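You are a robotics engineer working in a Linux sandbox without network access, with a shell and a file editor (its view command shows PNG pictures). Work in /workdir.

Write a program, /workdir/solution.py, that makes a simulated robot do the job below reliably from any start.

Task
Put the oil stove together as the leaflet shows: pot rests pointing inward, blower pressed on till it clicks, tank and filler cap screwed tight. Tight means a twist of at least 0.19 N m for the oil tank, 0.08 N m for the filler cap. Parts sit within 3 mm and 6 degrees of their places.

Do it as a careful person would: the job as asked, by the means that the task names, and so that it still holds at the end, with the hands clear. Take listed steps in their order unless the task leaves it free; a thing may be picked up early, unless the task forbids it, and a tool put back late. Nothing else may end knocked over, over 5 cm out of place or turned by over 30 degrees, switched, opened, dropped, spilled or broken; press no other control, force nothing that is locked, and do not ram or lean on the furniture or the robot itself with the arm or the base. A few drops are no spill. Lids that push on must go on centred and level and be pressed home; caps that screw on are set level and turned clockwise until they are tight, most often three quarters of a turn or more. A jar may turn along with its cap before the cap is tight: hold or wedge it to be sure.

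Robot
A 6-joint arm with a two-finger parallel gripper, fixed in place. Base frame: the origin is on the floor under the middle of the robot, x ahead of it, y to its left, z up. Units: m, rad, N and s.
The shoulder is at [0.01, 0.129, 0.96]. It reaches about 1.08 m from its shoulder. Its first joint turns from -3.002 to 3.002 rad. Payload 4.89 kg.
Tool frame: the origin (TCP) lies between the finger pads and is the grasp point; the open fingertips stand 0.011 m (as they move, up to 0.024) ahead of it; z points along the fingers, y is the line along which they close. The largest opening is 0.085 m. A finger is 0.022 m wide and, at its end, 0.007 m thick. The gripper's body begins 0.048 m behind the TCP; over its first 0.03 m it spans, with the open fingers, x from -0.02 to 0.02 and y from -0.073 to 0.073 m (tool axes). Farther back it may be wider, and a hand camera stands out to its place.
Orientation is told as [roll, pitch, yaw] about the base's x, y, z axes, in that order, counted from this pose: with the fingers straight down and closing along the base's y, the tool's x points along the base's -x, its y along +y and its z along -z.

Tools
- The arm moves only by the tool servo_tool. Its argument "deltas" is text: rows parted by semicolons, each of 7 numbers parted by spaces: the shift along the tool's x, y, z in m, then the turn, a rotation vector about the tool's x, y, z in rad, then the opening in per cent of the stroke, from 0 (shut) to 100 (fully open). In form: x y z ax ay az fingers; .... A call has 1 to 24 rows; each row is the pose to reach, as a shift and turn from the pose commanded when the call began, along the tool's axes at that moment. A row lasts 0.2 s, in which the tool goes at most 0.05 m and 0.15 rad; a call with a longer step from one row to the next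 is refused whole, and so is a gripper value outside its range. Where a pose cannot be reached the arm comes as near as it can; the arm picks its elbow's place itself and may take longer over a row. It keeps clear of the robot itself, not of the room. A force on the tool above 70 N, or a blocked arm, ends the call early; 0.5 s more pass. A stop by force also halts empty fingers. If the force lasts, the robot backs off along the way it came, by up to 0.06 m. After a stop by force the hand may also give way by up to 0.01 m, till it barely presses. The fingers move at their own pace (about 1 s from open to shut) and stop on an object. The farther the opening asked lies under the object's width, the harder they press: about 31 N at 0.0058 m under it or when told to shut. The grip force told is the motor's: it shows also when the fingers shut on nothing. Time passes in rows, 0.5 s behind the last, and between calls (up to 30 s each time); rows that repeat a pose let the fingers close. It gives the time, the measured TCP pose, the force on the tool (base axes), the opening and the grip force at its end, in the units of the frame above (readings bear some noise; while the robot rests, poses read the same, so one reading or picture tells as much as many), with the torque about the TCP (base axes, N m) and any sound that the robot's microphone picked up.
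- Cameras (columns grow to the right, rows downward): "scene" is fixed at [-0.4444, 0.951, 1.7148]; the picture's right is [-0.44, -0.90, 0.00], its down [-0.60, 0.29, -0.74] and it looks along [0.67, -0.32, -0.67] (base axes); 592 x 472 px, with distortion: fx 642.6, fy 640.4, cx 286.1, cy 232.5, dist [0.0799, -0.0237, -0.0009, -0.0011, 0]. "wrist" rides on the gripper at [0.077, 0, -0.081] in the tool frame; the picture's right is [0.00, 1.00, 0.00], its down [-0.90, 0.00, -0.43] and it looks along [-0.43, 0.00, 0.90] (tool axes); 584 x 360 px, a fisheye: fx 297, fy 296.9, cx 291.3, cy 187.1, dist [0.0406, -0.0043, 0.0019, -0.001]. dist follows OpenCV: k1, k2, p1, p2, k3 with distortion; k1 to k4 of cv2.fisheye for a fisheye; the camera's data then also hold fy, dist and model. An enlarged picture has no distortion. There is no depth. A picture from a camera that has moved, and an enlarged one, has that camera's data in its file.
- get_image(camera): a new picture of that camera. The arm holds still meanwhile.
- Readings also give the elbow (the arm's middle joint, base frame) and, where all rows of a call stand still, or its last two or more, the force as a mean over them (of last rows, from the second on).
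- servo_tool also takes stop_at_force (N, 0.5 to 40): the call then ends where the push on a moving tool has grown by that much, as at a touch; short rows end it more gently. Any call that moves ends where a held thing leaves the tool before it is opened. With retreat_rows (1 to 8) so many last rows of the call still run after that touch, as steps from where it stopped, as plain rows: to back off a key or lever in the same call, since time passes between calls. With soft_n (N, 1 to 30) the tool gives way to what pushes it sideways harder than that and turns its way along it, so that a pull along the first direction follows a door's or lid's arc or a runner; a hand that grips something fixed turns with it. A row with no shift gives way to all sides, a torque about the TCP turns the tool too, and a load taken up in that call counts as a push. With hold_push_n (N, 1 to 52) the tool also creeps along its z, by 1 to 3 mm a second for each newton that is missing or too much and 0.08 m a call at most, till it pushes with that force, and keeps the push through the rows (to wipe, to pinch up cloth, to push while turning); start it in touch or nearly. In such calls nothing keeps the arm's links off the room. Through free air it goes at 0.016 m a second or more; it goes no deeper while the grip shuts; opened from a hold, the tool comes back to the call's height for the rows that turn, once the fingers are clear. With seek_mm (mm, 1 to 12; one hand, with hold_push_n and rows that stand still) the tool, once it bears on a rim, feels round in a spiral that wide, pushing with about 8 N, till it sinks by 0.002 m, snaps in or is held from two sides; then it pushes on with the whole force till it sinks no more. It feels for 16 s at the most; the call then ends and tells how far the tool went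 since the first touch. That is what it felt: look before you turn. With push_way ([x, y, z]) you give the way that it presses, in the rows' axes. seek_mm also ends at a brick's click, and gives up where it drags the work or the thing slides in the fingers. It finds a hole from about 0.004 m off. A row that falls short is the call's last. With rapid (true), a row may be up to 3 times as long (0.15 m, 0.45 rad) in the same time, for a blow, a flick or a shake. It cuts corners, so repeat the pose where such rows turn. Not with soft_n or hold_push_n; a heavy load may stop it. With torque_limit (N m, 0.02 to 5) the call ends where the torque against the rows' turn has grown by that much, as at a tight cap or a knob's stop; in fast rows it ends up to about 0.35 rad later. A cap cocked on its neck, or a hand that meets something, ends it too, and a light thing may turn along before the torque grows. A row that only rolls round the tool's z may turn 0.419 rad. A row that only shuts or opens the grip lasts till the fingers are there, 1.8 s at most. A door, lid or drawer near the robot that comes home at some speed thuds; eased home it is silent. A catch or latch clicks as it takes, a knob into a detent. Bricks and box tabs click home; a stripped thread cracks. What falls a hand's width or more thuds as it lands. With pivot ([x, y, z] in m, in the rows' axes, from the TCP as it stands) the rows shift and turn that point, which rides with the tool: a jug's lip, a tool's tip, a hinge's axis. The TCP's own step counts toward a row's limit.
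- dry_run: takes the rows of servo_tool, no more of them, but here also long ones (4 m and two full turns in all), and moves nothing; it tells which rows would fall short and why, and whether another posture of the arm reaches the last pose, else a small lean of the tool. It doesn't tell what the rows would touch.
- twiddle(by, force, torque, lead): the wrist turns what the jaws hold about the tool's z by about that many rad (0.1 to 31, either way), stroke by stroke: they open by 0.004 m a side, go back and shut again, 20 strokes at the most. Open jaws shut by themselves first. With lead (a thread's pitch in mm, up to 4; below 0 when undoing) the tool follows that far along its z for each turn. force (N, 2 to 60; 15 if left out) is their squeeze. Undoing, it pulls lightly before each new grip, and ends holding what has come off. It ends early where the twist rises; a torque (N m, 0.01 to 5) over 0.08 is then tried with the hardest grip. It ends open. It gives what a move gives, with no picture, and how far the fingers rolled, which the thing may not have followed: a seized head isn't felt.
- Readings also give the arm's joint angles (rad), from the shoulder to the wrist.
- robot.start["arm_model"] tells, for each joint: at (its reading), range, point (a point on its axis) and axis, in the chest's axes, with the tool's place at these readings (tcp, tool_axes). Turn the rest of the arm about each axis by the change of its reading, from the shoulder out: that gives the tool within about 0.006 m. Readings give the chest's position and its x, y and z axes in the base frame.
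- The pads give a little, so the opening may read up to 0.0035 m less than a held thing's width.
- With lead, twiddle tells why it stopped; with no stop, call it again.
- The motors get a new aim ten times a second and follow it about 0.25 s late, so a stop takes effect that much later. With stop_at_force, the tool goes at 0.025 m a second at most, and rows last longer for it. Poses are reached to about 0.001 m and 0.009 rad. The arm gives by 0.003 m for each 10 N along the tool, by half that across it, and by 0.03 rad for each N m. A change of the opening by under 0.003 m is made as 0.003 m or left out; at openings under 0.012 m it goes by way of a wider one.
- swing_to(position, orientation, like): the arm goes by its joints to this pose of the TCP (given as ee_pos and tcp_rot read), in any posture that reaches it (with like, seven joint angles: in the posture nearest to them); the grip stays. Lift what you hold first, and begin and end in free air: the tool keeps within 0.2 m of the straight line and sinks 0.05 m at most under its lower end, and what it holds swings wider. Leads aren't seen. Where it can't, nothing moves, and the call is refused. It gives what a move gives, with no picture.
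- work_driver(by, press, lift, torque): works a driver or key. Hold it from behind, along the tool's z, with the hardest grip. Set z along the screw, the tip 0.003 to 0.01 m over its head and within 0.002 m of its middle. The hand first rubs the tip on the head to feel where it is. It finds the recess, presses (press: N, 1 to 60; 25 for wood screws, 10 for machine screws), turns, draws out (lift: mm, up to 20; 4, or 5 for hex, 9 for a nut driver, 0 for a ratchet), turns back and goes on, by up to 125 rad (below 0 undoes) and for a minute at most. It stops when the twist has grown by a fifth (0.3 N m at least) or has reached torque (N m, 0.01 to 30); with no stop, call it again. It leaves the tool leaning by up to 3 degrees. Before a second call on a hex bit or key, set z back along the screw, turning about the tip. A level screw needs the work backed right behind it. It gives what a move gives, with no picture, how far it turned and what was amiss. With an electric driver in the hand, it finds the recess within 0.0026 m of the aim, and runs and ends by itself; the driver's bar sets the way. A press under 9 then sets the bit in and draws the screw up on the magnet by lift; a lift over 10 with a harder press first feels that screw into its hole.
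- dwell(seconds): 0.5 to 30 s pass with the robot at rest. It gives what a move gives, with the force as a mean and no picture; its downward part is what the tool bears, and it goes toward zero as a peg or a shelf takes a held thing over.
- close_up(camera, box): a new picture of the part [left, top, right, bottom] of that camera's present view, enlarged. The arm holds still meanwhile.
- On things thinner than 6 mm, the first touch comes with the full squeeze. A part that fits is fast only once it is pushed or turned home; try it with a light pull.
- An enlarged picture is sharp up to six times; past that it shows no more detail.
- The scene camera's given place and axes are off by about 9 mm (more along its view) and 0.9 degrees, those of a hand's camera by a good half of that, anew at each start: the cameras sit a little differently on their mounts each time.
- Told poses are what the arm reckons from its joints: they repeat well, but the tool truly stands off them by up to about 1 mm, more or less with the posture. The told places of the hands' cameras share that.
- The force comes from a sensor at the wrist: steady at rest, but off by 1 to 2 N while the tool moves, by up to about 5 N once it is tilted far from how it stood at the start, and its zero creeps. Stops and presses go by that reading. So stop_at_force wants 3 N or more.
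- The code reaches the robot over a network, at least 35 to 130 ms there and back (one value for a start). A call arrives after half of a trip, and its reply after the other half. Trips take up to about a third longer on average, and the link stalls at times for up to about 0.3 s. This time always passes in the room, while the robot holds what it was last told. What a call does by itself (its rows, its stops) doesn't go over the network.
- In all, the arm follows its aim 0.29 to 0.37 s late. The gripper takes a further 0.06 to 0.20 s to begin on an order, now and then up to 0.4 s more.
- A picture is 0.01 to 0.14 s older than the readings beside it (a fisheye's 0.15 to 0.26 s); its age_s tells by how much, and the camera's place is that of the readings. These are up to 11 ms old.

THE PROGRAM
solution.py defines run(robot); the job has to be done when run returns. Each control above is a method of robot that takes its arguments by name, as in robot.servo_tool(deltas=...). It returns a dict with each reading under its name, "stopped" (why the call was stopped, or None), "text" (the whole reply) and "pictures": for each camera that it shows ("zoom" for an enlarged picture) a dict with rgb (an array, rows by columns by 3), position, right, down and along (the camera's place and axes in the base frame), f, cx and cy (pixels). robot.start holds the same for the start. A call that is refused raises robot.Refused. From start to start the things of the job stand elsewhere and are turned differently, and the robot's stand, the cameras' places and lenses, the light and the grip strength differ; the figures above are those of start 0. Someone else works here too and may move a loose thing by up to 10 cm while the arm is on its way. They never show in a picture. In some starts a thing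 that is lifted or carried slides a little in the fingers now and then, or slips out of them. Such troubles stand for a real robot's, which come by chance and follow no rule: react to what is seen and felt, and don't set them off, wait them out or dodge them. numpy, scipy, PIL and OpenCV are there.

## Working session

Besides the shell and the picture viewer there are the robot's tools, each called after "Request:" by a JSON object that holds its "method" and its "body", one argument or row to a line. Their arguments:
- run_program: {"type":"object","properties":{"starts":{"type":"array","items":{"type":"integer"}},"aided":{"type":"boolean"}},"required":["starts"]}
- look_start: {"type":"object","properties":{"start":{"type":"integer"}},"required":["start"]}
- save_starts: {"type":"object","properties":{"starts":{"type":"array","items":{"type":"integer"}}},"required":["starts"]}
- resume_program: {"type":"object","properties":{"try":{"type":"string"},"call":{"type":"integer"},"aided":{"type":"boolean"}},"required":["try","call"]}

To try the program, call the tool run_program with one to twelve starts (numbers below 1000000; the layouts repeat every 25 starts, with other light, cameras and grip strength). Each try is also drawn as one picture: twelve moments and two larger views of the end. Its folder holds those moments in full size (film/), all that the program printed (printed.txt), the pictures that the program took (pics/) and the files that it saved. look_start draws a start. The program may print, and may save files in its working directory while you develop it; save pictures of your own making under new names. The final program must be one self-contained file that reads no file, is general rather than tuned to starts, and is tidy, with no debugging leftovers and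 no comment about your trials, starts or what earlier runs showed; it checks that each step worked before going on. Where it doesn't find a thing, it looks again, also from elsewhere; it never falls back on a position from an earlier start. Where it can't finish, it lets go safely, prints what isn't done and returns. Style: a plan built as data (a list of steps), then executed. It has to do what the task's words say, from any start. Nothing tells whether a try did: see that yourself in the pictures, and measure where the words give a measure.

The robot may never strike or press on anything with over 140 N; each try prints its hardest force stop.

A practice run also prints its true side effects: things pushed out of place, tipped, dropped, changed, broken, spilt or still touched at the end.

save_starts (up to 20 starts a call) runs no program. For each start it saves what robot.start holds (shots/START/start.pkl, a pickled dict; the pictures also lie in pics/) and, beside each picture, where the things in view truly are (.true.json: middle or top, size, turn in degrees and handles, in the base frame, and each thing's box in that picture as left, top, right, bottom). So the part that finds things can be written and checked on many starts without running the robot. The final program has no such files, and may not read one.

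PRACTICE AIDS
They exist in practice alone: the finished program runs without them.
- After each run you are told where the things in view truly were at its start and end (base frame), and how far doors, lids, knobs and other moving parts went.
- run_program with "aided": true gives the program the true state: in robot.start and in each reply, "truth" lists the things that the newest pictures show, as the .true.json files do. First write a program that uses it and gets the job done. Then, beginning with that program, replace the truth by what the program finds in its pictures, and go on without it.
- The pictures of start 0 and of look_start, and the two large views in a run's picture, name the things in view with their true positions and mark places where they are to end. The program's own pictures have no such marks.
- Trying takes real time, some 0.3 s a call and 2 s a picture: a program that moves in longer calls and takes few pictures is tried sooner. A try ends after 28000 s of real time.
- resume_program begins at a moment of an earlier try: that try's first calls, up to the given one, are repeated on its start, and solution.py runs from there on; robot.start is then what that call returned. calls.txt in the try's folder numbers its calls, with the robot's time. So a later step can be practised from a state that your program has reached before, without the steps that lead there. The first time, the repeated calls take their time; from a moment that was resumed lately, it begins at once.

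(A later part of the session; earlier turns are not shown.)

```bash
cd /workdir && cat src/60_grasps.py src/70_plan.py src/50_bench.py
```

```text
# -------------------------------------------------------------------------------------- grasps

CAMERA = np.array([0.077, 0, -0.081])
SPINS = 24
STEEPEST = 62 * DEG
LIFT = 25 * MM
HOVER = 6 * MM


class Grip:
    """One way to hold a part: the tool's pose in the part's frame, and the width between the pads."""

    def __init__(self, name, tool, width, cost=0.0):
        shape = SHAPES[name]
        self.tool, self.width = tool, width
        self.opening = min(STROKE, width + (0.022 if width < 0.01 else 0.016))
        # How far the fingers draw back to be clear of the part.
        self.back = np.clip(fingertip(width) - apply(inv(tool), shape.corners)[:, 2].min() + 15 * MM, 0.04, 0.09)
        # Whether the camera looks along the part, and sees neither its lean nor what is under it.
        sight = apply(tool, CAMERA) - [0, 0, shape.centre[2]]
        self.blind = abs(sight[2]) > np.cos(22 * DEG) * norm(sight)
        self.cost = cost + 0.3 * self.blind


def grips(name, width, holds, places=(np.eye(4),), cost=0.0):
    """Grips at these (height on the part, depth between the pads), at all leans about the closing line."""
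    found, width = [], width * MM
    for (order, (height, bite)), place, degrees in itertools.product(enumerate(holds), places, range(-180, 180, 10)):
        tool = (place @ shift(z=height * MM) @ turn(y=degrees * DEG) @ FINGERS_DOWN
                @ shift(z=bite * MM - fingertip(width)))
        grip = Grip(name, tool, width, cost + 0.08 * order)
        poses = np.array([tool @ shift(z=-part * grip.back) for part in np.linspace(0, 1, 6)])
        spheres = spheres_at(poses, np.vstack(hand_spheres(grip.opening))).reshape(-1, 4)
        if np.min(SHAPES[name].distances(spheres[:, :3], spheres[:, 3] + 0.01) - spheres[:, 3]) > 3 * MM:
            found.append(grip)
    return found


BOTH_WAYS = (np.eye(4), turn(z=np.pi))
GRIPS = {
    "riser": grips("riser", 30, [(55, 15), (48, 10), (35, 6), (15, 8)]),
    "head": grips("head", 39.8, [(18.3, 12), (18.3, 8), (18.3, 4)]) + grips("head", 21.2, [(0, 4)], cost=0.8),
    "sleeve": (grips("sleeve", 2.4, [(94, 12), (96, 7)], [way @ shift(y=43.5 * MM) for way in BOTH_WAYS])
               + grips("sleeve", 5, [(108, 13)], [way @ shift(y=42.3 * MM) for way in BOTH_WAYS], 0.7)),
    "pot rest": (grips("pot rest", 24.8, [(85, 15), (85, 8), (62, 6)], BOTH_WAYS)
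                 + grips("pot rest", 24.8, [(52, 12), (54, 4)], [turn(z=90 * DEG) @ way for way in BOTH_WAYS], 0.4)
                 + grips("pot rest", 5.8, [(100, 12), (100, 6)], [shift(38 * MM) @ way for way in BOTH_WAYS], 0.8)),
    "blower": grips("blower", 54, [(58, 18), (52, 16), (52, 8), (72, 7), (40, 7)]),
    "tank": grips("tank", 56, [(56, 18), (46, 16), (46, 8), (64, 7), (28, 7), (12, 6)]),
    "cap": grips("cap", 33.8, [(8, 5), (9, 4), (10, 3.5), (7.5, 8), (3, 3)]),
}


def spun(name, pose):
    """All the poses in which a part would look the same as in this one."""
    count = SPINS if is_round(name) else 1
    return np.array([pose @ turn(z=2 * np.pi * i / count) for i in range(count)])


@dataclass
class Move:
    """Taking a part, as it lies in the source pose, with this grip and leaving it in the goal pose."""
    cost: float
    grip: Grip
    source: np.ndarray
    goal: np.ndarray
    final: bool          # the goal is its seat
    stroke: float = 0.0  # how far the grip can turn it there


class Planner:
    """Chooses grips and resting places that the arm can reach without touching anything."""

    def __init__(self, bench):
        self.bench, self.kinematics = bench, bench.kinematics

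    def costs(self, part, grip, poses, lift):
        """How awkward it is to take or leave the part in each of these poses; infinite if impossible."""
        tools = poses @ grip.tool
        tilts = np.arccos(np.clip(-tools[:, 2, 2], -1, 1))
        costs, usable = np.full(len(tools), np.inf), np.flatnonzero(tilts < STEEPEST)
        if not len(usable):
            return costs
        tools = tools[usable]
        farther = tools.copy()
        farther[:, :2, 3] *= 1.005
        stages = np.array([tools, tools @ shift(z=-grip.back / 3), tools @ shift(z=-grip.back),
                           shift(z=lift) @ tools, farther])
        angles, within = self.kinematics.solve(stages)
        angles = angles.reshape(5, -1, 6)
        within = within.reshape(5, -1).all(axis=0) & (np.ptp(angles, axis=0).max(axis=1) < 1)
        if within.any():
            spheres = [self.bench.robot_spheres(stages[stage, within], opening) for stage, opening in (
                (0, grip.opening), (1, grip.opening), (2, grip.opening), (0, grip.width), (3, grip.width))]
            room = self.bench.room(np.hstack(spheres), self.bench.besides(part))
            cost = tilts[usable[within]] + 0.05 * abs(angles[0, within, 5]) + 0.6 * np.exp(-abs(room) / (4 * MM))
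            costs[usable[within]] = np.where(room > 2 * MM, cost, np.inf)
        return costs

    def takes(self, part, pose):
        """For each grip that can take the part from this pose: its cost, and the pose as it meets it."""
        poses, found = spun(part.name, pose), {}
        if part.name in REVERSIBLE and lean(pose) > 0.2:
            poses = np.vstack([poses, poses @ shift(*2 * part.shape.centre) @ INVERTED])
        for grip in GRIPS[part.name]:
            costs = self.costs(part, grip, poses, LIFT) + grip.cost
            if np.isfinite(costs.min()):
                found[grip] = costs.min(), poses[np.argmin(costs)]
        return found

    def best_move(self, part, takes, goals, lift, final):
        moves = []
        for grip, (cost, source) in takes.items():
            costs = self.costs(part, grip, goals, lift)
            if np.isfinite(costs.min()):
                moves.append(Move(cost + (1 + final) * costs.min(), grip, source, goals[np.argmin(costs)], final))
        return min(moves, key=lambda move: move.cost, default=None)

    def stroke(self, part, grip, seat, lift):
        """The longest clockwise turn that a grip can give a part on its seat: first pose, angle, cost."""
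        poses = spun(part.name, seat)[::-1]
        costs = self.costs(part, grip, poses, lift)
        runs = [np.argmin(np.r_[np.roll(np.isfinite(costs), -first), False]) for first in range(SPINS)]
        first, count = np.argmax(runs), max(runs)
        if count < 4:
            return seat, 0.0, np.inf
        return poses[first], (count - 1) * 2 * np.pi / SPINS, np.roll(costs, -first)[:count].mean() + 3 / count

    def seating(self, part, takes, seats, step):
        """The best move that brings the part straight to one of its seats, if there is one."""
        lift = step.entry + HOVER
        takes = {grip: take for grip, take in takes.items() if not grip.blind}
        if not step.twist:
            return self.best_move(part, takes, np.vstack([spun(part.name, seat) for seat in seats]), lift, True)
        moves = []
        for grip, (cost, source) in takes.items():
            if -grip.tool[2, 2] > np.cos(35 * DEG):
                goal, angle, turning = self.stroke(part, grip, seats[0], lift)
                if angle:
                    moves.append(Move(cost + 2 * turning, grip, source, goal, True, angle))
        return min(moves, key=lambda move: move.cost, default=None)

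    def resting_places(self, part, upright):
        """Sets of poses in which to set a part down: upright, or lying with its top rather towards the robot."""
        spots = self.bench.free_spots(part)
        if upright:
            for spot in spots[:4]:
                poses = np.vstack([spun(part.name, spot @ turn(z=yaw) @ stance(part.name, UPRIGHT))
                                   for yaw in headings(part.name, UPRIGHT, 12)])
                yield from [poses] if is_round(part.name) else [poses, *poses[::2, None]]
            return
        lying = [resting for resting in RESTING[part.name] if abs(resting[2, 2]) < 0.9][:3]
        for spot, degrees, resting in itertools.product(spots[:3], (180, 125, -125, 80, -80), lying):
            yaw = degrees * DEG - np.arctan2(resting[1, 2], resting[0, 2])
            yield spun(part.name, self.kinematics.facing(spot[:3, 3]) @ turn(z=yaw) @ stance(part.name, resting))

    def next_move(self, part, takes, seats, step, rests=(0, 1, 2)):
        """The first move of the shortest way to a seat, with one of these numbers of rests on the bench."""
        for count in rests if takes else ():
            if count == 0 and (move := self.seating(part, takes, seats, step)):
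                return move
            for goals in self.resting_places(part, count == 1) if count else ():
                move = self.best_move(part, takes, goals, LIFT, False)
                if move and self.next_move(part, self.takes(part, move.goal), seats, step, range(count)):
                    return move
        return None

    def way_down(self, part, grip, source):
        """A move that gets a held part back onto the bench: where it came from if that is near, else anywhere."""
        near = [source[None]] if gap(source, part.pose)[0] < 2 * LIFT else []
        for goals in itertools.chain(near, self.resting_places(part, True), self.resting_places(part, False),
                                     [source[None]]):
            if move := self.best_move(part, {grip: (0.0, source)}, goals, LIFT, False):
                return move
        raise Setback(f"there is no place to set the {part.name} down")


# ---------------------------------------------------------------------------------------- plan

@dataclass(eq=False)
class Step:
    title: str
    part: str
    onto: str           # the thing that carries the part
    seats: list         # the poses in which the part may end, in that thing's frame
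    entry: float        # how far above its seat the part first meets it
    press: float = 0.0  # the push that clicks it home
    twist: float = 0.0  # the twist that counts as tight


THREAD = 4.5 * MM  # how far above its seat a threaded part bears before it is turned
SOCKETS = [turn(z=quarter * 90 * DEG) @ shift(-84 * MM, 0, 54.7 * MM) for quarter in range(4)]

PLAN = [
    Step("air riser onto the peg", "riser", "base", [shift(z=30 * MM)], 20 * MM),
    Step("burner head into the riser", "head", "riser", [shift(z=56.3 * MM)], 13.7 * MM),
    Step("flame sleeve into the bowl", "sleeve", "base", [shift(z=30 * MM)], 40 * MM),
    *[Step(f"pot rest {number} into a socket, fin inward", "pot rest", "base", SOCKETS, 30.3 * MM)
      for number in (1, 2, 3, 4)],
    Step("blower pressed onto the spigot", "blower", "base", [shift(-165 * MM, 0, 29 * MM)], 21 * MM, press=35),
    Step("oil tank screwed onto the valve", "tank", "base", [shift(165 * MM, 0, 93 * MM)], 8 * MM, twist=0.19),
    Step("filler cap screwed onto the tank", "cap", "tank", [shift(z=83.5 * MM)], 10 * MM, twist=0.08),
]


def stove_before(step, base):
    """The things that make up the stove when a step comes, and a seat for that step's part."""
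    stove = [base]
    for earlier in PLAN[:PLAN.index(step) + 1]:
        carrier = next(thing for thing in stove if thing.name == earlier.onto)
        number = sum(thing.name == earlier.part for thing in stove)
        stove.append(Thing(earlier.part, carrier.pose @ earlier.seats[number]))
    return stove[:-1], stove[-1].pose


# ------------------------------------------------------------------------------- keeping clear

BENCH_HEIGHT = 0.74
WALL_BEHIND_LEAFLET = 0.22
AMPLE_ROOM = 25 * MM


def spheres_at(poses, spheres):
    centres = spheres[:, :3] @ poses[:, :3, :3].transpose(0, 2, 1) + poses[:, None, :3, 3]
    return np.dstack([centres, np.broadcast_to(spheres[:, 3], centres.shape[:2])])


class Bench:
    """What stands on the bench, and how near the robot would come to it."""

    def __init__(self, kinematics, z=BENCH_HEIGHT, things=()):
        self.kinematics, self.z, self.things = kinematics, z, list(things)
        self.inner = np.zeros((0, 2))  # places well inside the bench's edges

    def named(self, name):
        return [thing for thing in self.things if thing.name == name]

    def besides(self, *things):
        return [thing for thing in self.things if thing not in things]

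    def move_stove(self, carrier, pose):
        """Gives a carrier a new pose; if it is the base, all that is on the stove goes with it."""
        motion = pose @ inv(carrier.pose)
        for thing in self.things:
            if thing is carrier or (carrier.name == "base" and thing.step):
                thing.pose = motion @ thing.pose

    def room(self, spheres, things):
        """For each row of spheres, the least room that the bench top and the things leave it."""
        centres, radii = spheres[..., :3].reshape(-1, 3), spheres[..., 3].ravel()
        room = centres[:, 2] - self.z + 1 * MM
        for thing in things:
            local = apply(inv(thing.pose), centres)
            room = np.minimum(room, thing.shape.distances(local, radii + AMPLE_ROOM))
            if thing.name == "leaflet":
                room = np.minimum(room, WALL_BEHIND_LEAFLET - local[:, 0])
        return np.minimum((room - radii).reshape(spheres.shape[:2]).min(axis=1), AMPLE_ROOM)

    def free_spots(self, part):
        """Places to set a part down, well apart from each other; roomy, handy and near ones first."""
        spots = np.c_[self.inner, np.full(len(self.inner), self.z)]
        room = np.full(len(spots), 0.13)
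        for thing, height in itertools.product(self.besides(part), (0.02, 0.08)):
            room = np.minimum(room, thing.shape.distances(apply(inv(thing.pose), spots + [0, 0, height]), 0.13))
        reach = norm(spots[:, :2] - self.kinematics.origin[:2], axis=1)
        costs = norm(spots - part.centre, axis=1) - 4 * room + 5 * np.maximum(abs(reach - 0.62) - 0.13, 0)
        chosen = []
        for spot in spots[[index for index in np.argsort(costs) if room[index] > 0.065]]:
            if all(norm(spot - other) > 0.09 for other in chosen):
                chosen.append(spot)
        return [shift(*spot) for spot in chosen]

    def robot_spheres(self, poses, opening):
        """Hand and arm as spheres for each of the tool's poses, with a margin behind the fingers."""
        poses = np.reshape(poses, (-1, 4, 4))
        fingers, body = hand_spheres(opening)
        joints = self.kinematics.links(self.kinematics.solve(poses)[0])[0]
        mix = np.array([[4, 0, 0, 0], [3, 1, 0, 0], [2, 2, 0, 0], [1, 3, 0, 0], [0, 4, 0, 0],
                        [0, 2, 2, 0], [0, 0, 4.5, -0.5], [0, 0, 2, 2], [0, 0, 0, 4]]) / 4
        radii = np.array([85, 60, 60, 60, 70, 52, 58, 52, 68]) * MM
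        links = np.dstack([mix @ joints, np.tile(radii, (len(poses), 1))])
        return np.hstack([spheres_at(poses, np.vstack([fingers, body + [0, 0, 0, 5 * MM]])), links])

    def route(self, start, end, opening, held=None):
        """The lowest way between two poses of the tool that keeps clear of everything."""
        kinematics, options = self.kinematics, []
        for top in max(start[2, 3], end[2, 3]) + np.array([0, 0.03, 0.06, 0.1, 0.14, 0.19, 0.25]):
            corners = [kinematics.within_reach(shift(z=top - pose[2, 3]) @ pose) for pose in (start, end)]
            way = [start]
            for corner in (*corners, end):
                if max(gap(way[-1], corner)) > 1 * MM or corner is end:
                    way += [*kinematics.sweep(way[-1], corner), corner]
            poses = np.array(resample(way, 0.015, 0.06))
            spheres = self.robot_spheres(poses, opening)
            if held:
                spheres = np.hstack([spheres, spheres_at(poses @ inv(start) @ held.pose, held.shape.spheres)])
            room = self.room(spheres, self.besides(held))
            off_ends = [norm(spheres[..., :3] - spheres[i, :, :3], axis=2).min(axis=1) for i in (0, -1)]
            wanted = np.minimum(room[0] + 0.15 * off_ends[0], room[-1] + 0.15 * off_ends[1])
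            spare = np.min(room - np.minimum(wanted - 2 * MM, 20 * MM))
            if spare >= 0:
                return way[1:]
            if room.min() > min(3 * MM, room[0] - 0.5 * MM):
                options.append((spare, way[1:]))
        if not options:
            raise Setback("there is no clear way for the arm")
        return max(options, key=lambda option: option[0])[1]
```

```bash
cd /workdir && cat src/10_geom.py src/20_shapes.py src/40_arm.py
```

```text
"""Puts the oil stove together in the order of its leaflet.

The parts are found and measured by fitting their known shapes to the pictures of the hand's
camera.  Each step of PLAN brings one part upright into the hand, lines it up over its seat by
sight, seats it by feel, and looks at the result.  Poses are 4x4 matrices; units are m, rad, N.
"""
import contextlib
import functools
import itertools
from dataclasses import dataclass

import cv2
import numpy as np
from numpy.linalg import inv, norm
from scipy.ndimage import maximum_filter
from scipy.spatial import ConvexHull, cKDTree
from scipy.spatial.transform import Rotation

MM = 0.001
DEG = np.pi / 180


class Setback(Exception):
    """Something did not go as planned; the step can be taken up again."""


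# ------------------------------------------------------------------------------------ geometry

def shift(x=0.0, y=0.0, z=0.0):
    pose = np.eye(4)
    pose[:3, 3] = x, y, z
    return pose


def turn(x=0.0, y=0.0, z=0.0):
    """The rotation with this rotation vector."""
    pose = np.eye(4)
    pose[:3, :3] = Rotation.from_rotvec([x, y, z]).as_matrix()
    return pose


def apply(pose, points):
    return points @ pose[:3, :3].T + pose[:3, 3]


def rotation_vector(pose):
    return Rotation.from_matrix(pose[..., :3, :3]).as_rotvec()


def gap(first, second):
    """Distance and angle between two poses."""
    step = inv(first) @ second
    return norm(step[:3, 3]), norm(rotation_vector(step))


def line(start, end, step=0.04, angle_step=0.12):
    """Poses on the straight way from start (left out) to end."""
    distance, angle = gap(start, end)
    count = max(1, int(np.ceil(max(distance / step, angle / angle_step))))
    whole = inv(start) @ end
    return [start @ shift(*whole[:3, 3] * part) @ turn(*rotation_vector(whole) * part)
            for part in np.arange(1, count + 1) / count]


def resample(poses, step, angle_step):
    """The way through these poses (the first left out) in steps no longer than this."""
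    return [pose for start, end in zip(poses, poses[1:]) for pose in line(start, end, step, angle_step)]


def lean(pose):
    """Angle between a pose's z axis and the vertical."""
    return np.arccos(np.clip(pose[2, 2], -1, 1))


def heading(pose):
    return np.arctan2(pose[1, 0], pose[0, 0])


FINGERS_DOWN = np.diag([-1.0, 1.0, -1.0, 1.0])


# -------------------------------------------------------------------------------------- shapes
# Shapes are drawn in mm, as stacks of rings.  A part's frame is at its foot with z up, as it
# sits on the finished stove.  The base's x points to the valve, a pot rest's x along its fin.

def outline(corners, phase=0.0):
    angles = phase + np.arange(corners) * 2 * np.pi / corners
    return np.c_[np.cos(angles), np.sin(angles)]


def square(half, rounding=0.0):
    corners = outline(4, np.pi / 4) * np.sqrt(2) * (half - rounding)
    if not rounding:
        return corners
    return np.repeat(corners, 3, axis=0) + rounding * outline(8)[[0, 1, 2, 2, 3, 4, 4, 5, 6, 6, 7, 0]]


def loft(section, profile, place=np.eye(4)):
    """The solid swept by a section as it is scaled and raised by the profile's (scale, z)."""
    return apply(place, np.array([np.c_[section * scale, np.full(len(section), z)] for scale, z in profile]))


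def lathe(profile, x=0.0):
    return loft(outline(40) * 1.002, profile, shift(x))


def prism(section, low, high, place=np.eye(4)):
    middle = np.mean(section, axis=0)
    return loft(section - middle, [(0, low), (1, low), (1, high), (0, high)], place @ shift(*middle))


def plate(corners, half_thickness):
    """A flat piece with these (x, z) corners."""
    return prism(np.array(corners, float), -half_thickness, half_thickness, turn(x=90 * DEG))


def pipe(start, end, radius):
    way = np.subtract(end, start)
    place = shift(*start) @ turn(z=np.arctan2(way[1], way[0])) @ turn(y=np.arccos(way[2] / norm(way)))
    return prism(outline(8) * radius, 0, norm(way), place)


def thinned(points, spacing):
    """Indices of one point from each cube of this size."""
    return np.unique(np.floor(points / spacing), axis=0, return_index=True)[1]


class Shape:
    """Faces, edge samples and surface points of a rigid thing made of (paint, solid) pieces.

    Pieces without paint only count as obstacles.
    """

    def __init__(self, *pieces):
        self.solids = [solid * MM for paint, solid in pieces if paint]
        faces, edges, skin, paints = [], [], [], []
        for paint, solid in pieces:
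            rings, onward = solid * MM, np.roll(solid * MM, -1, axis=1)
            quads = np.stack([rings[:-1], onward[:-1], onward[1:], rings[1:]], axis=2)
            normals = np.cross(quads[:, :, 2] - quads[:, :, 0], quads[:, :, 3] - quads[:, :, 1])
            normals /= norm(normals, axis=2, keepdims=True)
            skin.append(np.vstack([self.cover(quad) for quad in quads.reshape(-1, 4, 3)]))
            paints += [paint] * len(skin[-1])
            if paint:
                faces.append(np.concatenate([quads, normals[:, :, None]], axis=2).reshape(-1, 5, 3))
                for ends, axis in ((rings[1:], 1), (onward[:-1], 0)):
                    edge = np.stack([rings[:-1], ends, normals, np.roll(normals, 1, axis)], axis=2)
                    edges.append(edge.reshape(-1, 4, 3))
        faces, edges, skin = np.vstack(faces), np.vstack(edges), np.vstack(skin)
        self.quads, self.normals = faces[:, :4], faces[:, 4]
        keep = thinned(skin, 3.5 * MM)
        self.skin, self.paints = skin[keep], np.array(paints)[keep]
        self.corners = np.vstack([solid.reshape(-1, 3) for solid in self.solids])
        self.centre = (self.corners.min(axis=0) + self.corners.max(axis=0)) / 2
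        self.radius = norm(self.corners - self.centre, axis=1).max()
        self.hub = self.skin[self.paints == max(set(paints), key=paints.count)].mean(axis=0) * [0, 0, 1]
        self.tree = cKDTree(self.skin)
        self.spheres = np.pad(self.skin[thinned(self.skin, 9 * MM)], ((0, 0), (0, 1)), constant_values=1 * MM)

        lengths, bends = norm(edges[:, 1] - edges[:, 0], axis=1), np.sum(edges[:, 2] * edges[:, 3], axis=1)
        spacing = min(self.radius / 50, 2 * MM)
        counts = np.where((lengths > 1e-6) & (bends < 0.9999), np.ceil(lengths / spacing), 0).astype(int)
        edges = np.repeat(edges, counts, axis=0)
        parts = np.concatenate([(np.arange(count) + 0.5) / count for count in counts if count])
        self.edge_ways = edges[:, 1] - edges[:, 0]
        self.edge_points = edges[:, 0] + parts[:, None] * self.edge_ways
        self.edge_sides = edges[:, 2:]
        self.edge_sharp = np.repeat(bends < 0.64, counts)

    @staticmethod
    def cover(quad):
        a, b, c, d = quad
        across = np.linspace(0, 1, int(max(norm(b - a), norm(c - d)) / (3 * MM)) + 2)[:, None, None]
        along = np.linspace(0, 1, int(norm(d - a) / (3 * MM)) + 2)[None, :, None]
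        return ((a + (b - a) * across) * (1 - along) + (d + (c - d) * across) * along).reshape(-1, 3)

    def distances(self, points, limits):
        """Distance of the points from the surface; exact only where it is under their limits."""
        found = norm(points - np.clip(points, self.tree.mins, self.tree.maxes), axis=1)
        found[found < limits] = self.tree.query(points[found < limits], eps=0.03)[0]
        return found

    def contours(self, eye):
        """Indices of the edge samples that are outlines or creases as seen from the eye."""
        facing = np.einsum("nij,nj->ni", self.edge_sides, eye - self.edge_points) > 0
        return np.flatnonzero((facing[:, 0] != facing[:, 1]) | (self.edge_sharp & facing[:, 0]))

    def hides(self, eye, points):
        """Which of the points this shape hides from the eye."""
        rays = points - eye
        lengths = norm(rays, axis=1)
        near = norm(np.cross(rays, self.centre - eye), axis=1) < self.radius * lengths
        hidden = np.zeros(len(points), bool)
        if near.any():
            depths = np.sum((self.quads[:, 0] - eye) * self.normals, axis=1)
            quads, normals, rays = self.quads[depths < 0] - eye, self.normals[depths < 0], rays[near]
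            hit = depths[depths < 0] / np.minimum(rays @ normals.T, -1e-12) < 1 - 1.5 * MM / lengths[near, None]
            for corner in range(4):
                hit &= rays @ np.cross(quads[:, corner - 1], quads[:, corner]).T <= 1e-15
            hidden[near] = hit.any(axis=1)
        return hidden


def base_shape():
    socket = [(0, 25), (1, 25), (1, 85), (0.85, 85), (0.85, 26), (0, 26)]
    feed = [(165, 10, 80), (120, 45, 66), (60, 45, 57), (35, 35, 50)]
    return Shape(
        ("grey", prism(square(12.5, 2), -190, 190, shift(z=12.5) @ turn(y=90 * DEG))),
        ("grey", prism(square(12.5, 2), -115, 115, shift(z=12.5) @ turn(x=90 * DEG))),
        ("grey", lathe([(0, 25), (50, 25), (50, 70), (45.6, 70), (45.6, 30), (11, 30), (11, 47), (9.1, 50), (0, 50)])),
        *[("grey", loft(square(12.3, 1.5), socket, shift(*84 * way))) for way in outline(4)],
        ("grey", lathe([(0, 25), (19, 25), (19, 29), (14, 29), (14, 46.3), (12, 50), (0, 50)], -165)),
        ("grey", lathe([(0, 25), (8, 25), (8, 68), (0, 68)], 165)),
        ("brass", prism(outline(6, 30 * DEG) * 12, 68, 93, shift(165))),
        ("brass", lathe([(0, 93), (3.9, 93), (3.9, 101), (0, 101)], 165)),
        *[("", pipe(start, end, 4)) for start, end in zip(feed, feed[1:])])


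def tube_shape(inner, outer, height):
    return Shape(("grey", lathe([(inner, 0), (outer, 0), (outer, height), (inner, height), (inner, 0)])))


SHAPES = {
    "base": base_shape(),
    "leaflet": Shape(("paper", plate([(0, 2), (3, 0), (137, 265), (134, 267)], 210)),
                     ("", plate([(0, 0), (193, 0), (136, 260), (130, 260)], 200))),
    "block": Shape(("wood", prism(square(1) * [120, 35], 0, 36))),
    "sleeve": tube_shape(42.4, 44.8, 108),
    "tank": Shape(("red", lathe([(0, 0), (28, 0), (28, 74.6), (26.9, 76), (12.8, 83), (0, 83)])),
                  ("grey", lathe([(0, 83), (11.8, 83), (11.8, 93.6), (0, 93.6)]))),
    "blower": Shape(("grey", lathe([(14.5, 0), (20, 0), (20, 23), (14.5, 23), (14.5, 0)])),
                    ("blue", lathe([(0, 23), (20, 23), (27, 30), (27, 81.5), (25.5, 84), (0, 84)]))),
    "head": Shape(("brass", lathe([(0, 0), (9.6, 0), (10.6, 1.5), (10.6, 13.7), (19.9, 13.7), (19.9, 22.9),
                                   (13.9, 26), (7, 26.8), (0, 27)]))),
    "pot rest": Shape(("grey", loft(square(9.75), [(0, 0), (0.77, 0), (1, 2.4), (1, 31.7), (0, 31.7)])),
                      ("grey", loft(square(12.4, 2), [(0, 31.7), (0.96, 31.7), (1, 32.2), (1, 100.5), (0.9, 102),
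                                                      (0, 102)])),
                      ("grey", plate([(-12.3, 102), (12.4, 102), (12.4, 110), (-12.3, 110)], 2.9)),
                      ("grey", plate([(12.4, 76.4), (56, 98.2), (56, 110), (12.4, 110)], 2.9))),
    "riser": tube_shape(11.7, 15, 70),
    "cap": Shape(("grey", lathe([(0, 12), (12.5, 12), (12.5, 0), (17.1, 0), (17.1, 14.1), (16.2, 15), (0, 15)]))),
}
FIXTURES = ("base", "leaflet", "block")
REVERSIBLE = ("riser", "sleeve")  # both of their ends are alike
COUNTS = {name: 4 if name == "pot rest" else 1 for name in SHAPES}
BASE_FEET = 2 * MM

# The ways in which a thing can rest on the bench, as turns from upright.
UPRIGHT, LYING, INVERTED = np.eye(4), turn(y=90 * DEG), turn(y=180 * DEG)
RESTING = {
    "base": [UPRIGHT], "leaflet": [UPRIGHT], "block": [UPRIGHT],
    "sleeve": [UPRIGHT, LYING],
    "tank": [UPRIGHT, LYING, INVERTED],
    "blower": [UPRIGHT, LYING, INVERTED],
    "head": [UPRIGHT, turn(y=54 * DEG), LYING, INVERTED],
    "pot rest": [UPRIGHT, turn(x=90 * DEG), turn(x=-90 * DEG), turn(y=-90 * DEG), turn(y=64 * DEG)],
    "riser": [UPRIGHT, LYING],
    "cap": [UPRIGHT, LYING, INVERTED],
}


def is_round(name):
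    return name not in FIXTURES + ("pot rest",)


def stance(name, resting):
    """The pose of a thing that rests so on the plane z = 0, the middle of its axis over the origin."""
    shape = SHAPES[name]
    x, y, _ = apply(resting, shape.centre * [0, 0, 1])
    return shift(-x, -y, BASE_FEET * (name == "base") - apply(resting, shape.corners)[:, 2].min()) @ resting


def headings(name, resting, count):
    """The turns about the vertical that make a difference to a thing resting so."""
    if is_round(name) and abs(resting[2, 2]) > 0.99:
        return [0.0]
    return np.arange(count) * 2 * np.pi / count


@dataclass(eq=False)
class Thing:
    name: str
    pose: np.ndarray
    step: object = None      # the step that has put it on the stove
    seat: np.ndarray = None  # its place there, in the frame of the thing that carries it

    @property
    def shape(self):
        return SHAPES[self.name]

    @property
    def centre(self):
        return apply(self.pose, self.shape.centre)


@functools.cache
def hand_spheres(opening):
    """The hand as spheres (x, y, z, radius) in the tool's frame: the fingers, and the rest."""
    half, tip = opening / 2 / MM, fingertip(opening) / MM

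    def rod(start, end, count, xs, radius):
        return [(x, side * y, z, radius) for y, z in np.linspace(start, end, count) for x in xs for side in (1, -1)]

    fingers = (rod((half + 3.6, tip - 3.5), (half + 3.6, tip - 34), 6, (-7.5, -2.5, 2.5, 7.5), 3.6)
               + rod((half + 9, tip - 12), (half + 9, tip - 36), 4, (-4.5, 4.5), 5.8)
               + rod((half + 7, tip - 45), (14, -77), 5, (-12, 0, 12), 7)
               + rod((half + 25, tip - 49), (55 + half / 4, -63 - half * 0.58), 5, (-7, 7), 8)
               + rod((11, -70), (22, -90), 2, (0,), 21))
    body = (rod((20, -118), (20, -118), 1, (-20, 20), 18) + rod((6, -97), (6, -112), 2, (-42,), 18)
            + [(81, 0, -102, 23), (55, 0, -116, 15), (0, 0, -140, 42), (0, 0, -172, 44), (0, 0, -205, 46)])
    return np.array(fingers) * MM, np.array(body) * MM


# ----------------------------------------------------------------------------------------- arm

STROKE = 0.085
ARM_GIVE = 0.3 * MM  # for each newton


def fingertip(opening):
    """How far the fingertips stand ahead of the TCP."""
    return -0.033 + np.sqrt(0.057 ** 2 - (opening / 2 - 0.0057) ** 2)


class Kinematics:
    """Closed-form kinematics of the arm in its elbow-up posture, for stacks of poses."""

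    def __init__(self, start):
        model = start["arm_model"]
        joints = [0, 1, 3, 4, 5, 6]
        points = np.array(model["point"])[joints]
        self.origin = points[0] + start["chest position"]
        self.range = np.array(model["range"])[joints] + [0.08, -0.08]
        self.range[4:] = (0.4, 2.48), (-2.85, 2.85)  # bent farther, the open fingers would meet the wrist
        across = np.array(model["axis"][1])
        offsets = np.diff(points, axis=0)
        aside = offsets @ across
        self.upper, self.fore = norm(offsets - np.outer(aside, across), axis=1)[1:3]
        self.forearm_aside, self.wrist_aside = aside[:3].sum(), aside[:4].sum()
        self.wrist = norm(offsets[4, :2])
        self.hand = norm(points[5] - model["tcp"]) + abs(offsets[4, 2])

    @staticmethod
    def wrist_axes(yaw, pitch, roll):
        return Rotation.from_euler("ZYX", np.c_[yaw, pitch, roll]).as_matrix()

    def solve(self, poses):
        """Joint angles for these poses, and which of the poses are within reach."""
        poses = np.reshape(poses, (-1, 4, 4))
        along = poses[:, :3, 2]
        centre = poses[:, :3, 3] - self.hand * along - self.origin
        out = np.sqrt(np.maximum(norm(centre[:, :2], axis=1) ** 2 - self.wrist_aside ** 2, 1e-6))
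        yaw = np.arctan2(centre[:, 1], centre[:, 0]) - np.arctan2(self.wrist_aside, out)
        ahead = along[:, 0] * np.cos(yaw) + along[:, 1] * np.sin(yaw)
        aside = along[:, 1] * np.cos(yaw) - along[:, 0] * np.sin(yaw)
        pitch, roll = np.arctan2(-ahead, -along[:, 2]), np.arcsin(np.clip(aside, -1, 1))
        x, z = out - self.wrist * np.cos(pitch), centre[:, 2] + self.wrist * np.sin(pitch)
        cosine = (x * x + z * z - self.upper ** 2 - self.fore ** 2) / (2 * self.upper * self.fore)
        elbow = np.arccos(np.clip(cosine, -1, 1))
        shoulder = np.arctan2(x, z) - np.arctan2(self.fore * np.sin(elbow),
                                                 self.upper + self.fore * np.cos(elbow))
        rest = self.wrist_axes(yaw, pitch, roll).transpose(0, 2, 1) @ (poses @ FINGERS_DOWN)[:, :3, :3]
        angles = np.c_[yaw, shoulder, elbow, shoulder + elbow - pitch, np.pi / 2 - roll,
                       -np.arctan2(rest[:, 1, 0], rest[:, 0, 0])]
        within = ((angles > self.range[:, 0]) & (angles < self.range[:, 1])).all(axis=1)
        off_body = (x > 0.22) & (norm(poses[:, :2, 3] - self.origin[:2], axis=1) > 0.28)
        return angles, within & off_body

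    def within_reach(self, pose):
        """The pose, drawn towards the shoulder as far as the arm needs it."""
        poses = np.tile(pose, (60, 1, 1))
        inward = self.origin[:2] - pose[:2, 3]
        poses[:, :2, 3] += np.outer(np.arange(60) * 5 * MM, inward / norm(inward))
        return poses[np.argmax(self.solve(poses)[1])]

    def facing(self, point):
        """The frame at a point whose x axis leads away from the robot."""
        x, y = point[:2] - self.origin[:2]
        return shift(*point) @ turn(z=np.arctan2(y, x))

    def links(self, angles):
        """Places of the elbow and the three wrist joints, and the poses of the tool."""
        yaw, shoulder, elbow, wrist, roll, spin = angles.T
        pitch, zero = shoulder + elbow - wrist, 0 * yaw
        first = np.c_[self.upper * np.sin(shoulder), zero + self.forearm_aside, self.upper * np.cos(shoulder)]
        second = first + self.fore * np.c_[np.sin(shoulder + elbow), zero, np.cos(shoulder + elbow)]
        third = second + [0, self.wrist_aside - self.forearm_aside, 0]
        fourth = third + self.wrist * np.c_[np.cos(pitch), zero, -np.sin(pitch)]
        places = np.stack([first, second, third, fourth], axis=1)
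        places = places @ self.wrist_axes(yaw, zero, zero).transpose(0, 2, 1) + self.origin
        poses = np.tile(np.eye(4), (len(angles), 1, 1))
        poses[:, :3, :3] = (self.wrist_axes(yaw, pitch, np.pi / 2 - roll) @ self.wrist_axes(-spin, zero, zero)
                            @ FINGERS_DOWN[:3, :3])
        poses[:, :3, 3] = places[:, 3] + self.hand * poses[:, :3, 2]
        return places, poses

    def sweep(self, start, end):
        """Poses on the way from start to end along which all joints turn evenly."""
        first, last = self.solve([start, end])[0]
        poses = self.links(np.linspace(first, last, 241))[1]
        steps = inv(poses[:-1]) @ poses[1:]
        effort = np.maximum(norm(steps[:, :3, 3], axis=1) / 0.04, norm(rotation_vector(steps), axis=1) / 0.12)
        effort = np.r_[0, np.cumsum(effort)]
        marks = np.linspace(0, effort[-1], int(effort[-1]) + 2)[1:-1]
        return [*poses[np.searchsorted(effort, marks)], end]


class Arm:
    """Moves the tool and keeps the newest readings."""

    def __init__(self, robot):
        self.robot = robot
        self.kinematics = Kinematics(robot.start)
        self.grip, self.heard = STROKE, ""
        self.note(robot.start)

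    def note(self, reply):
        self.pose = shift(*reply["ee_pos"])
        self.pose[:3, :3] = Rotation.from_euler("xyz", reply["tcp_rot"]).as_matrix()
        self.pose = self.pose @ FINGERS_DOWN
        self.opening = reply["opening"]
        self.force = np.array(reply.get("mean force", reply["ft_force"]), float)
        self.torque = np.array(reply["wrist_torque"], float)
        self.text = reply["text"]
        self.heard += "".join(row for row in reply["text"].splitlines() if row.startswith("heard"))
        return reply["stopped"] or ("out of reach" if "out of reach" in reply["text"] else None)

    def follow(self, poses, **options):
        """Takes the tool through these poses; returns why it stopped early, or None."""
        origin, percent = self.pose, float(np.clip(100 * self.grip / STROKE, 0, 100))
        for first in range(0, len(poses), 24):
            batch = poses[first:first + 24]
            steps = inv(origin) @ np.array(batch)
            rows = np.c_[steps[:, :3, 3], rotation_vector(steps), np.full(len(steps), percent)]
            deltas = "; ".join(" ".join(f"{value:.5f}" for value in row) for row in rows)
            stopped = self.note(self.robot.servo_tool(deltas=deltas, **options))
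            if stopped:
                return stopped
            origin = batch[-1]
        return None

        self.grip = opening
        self.follow([self.pose])

    def rest(self, seconds=0.5):
        self.note(self.robot.dwell(seconds=seconds))
```

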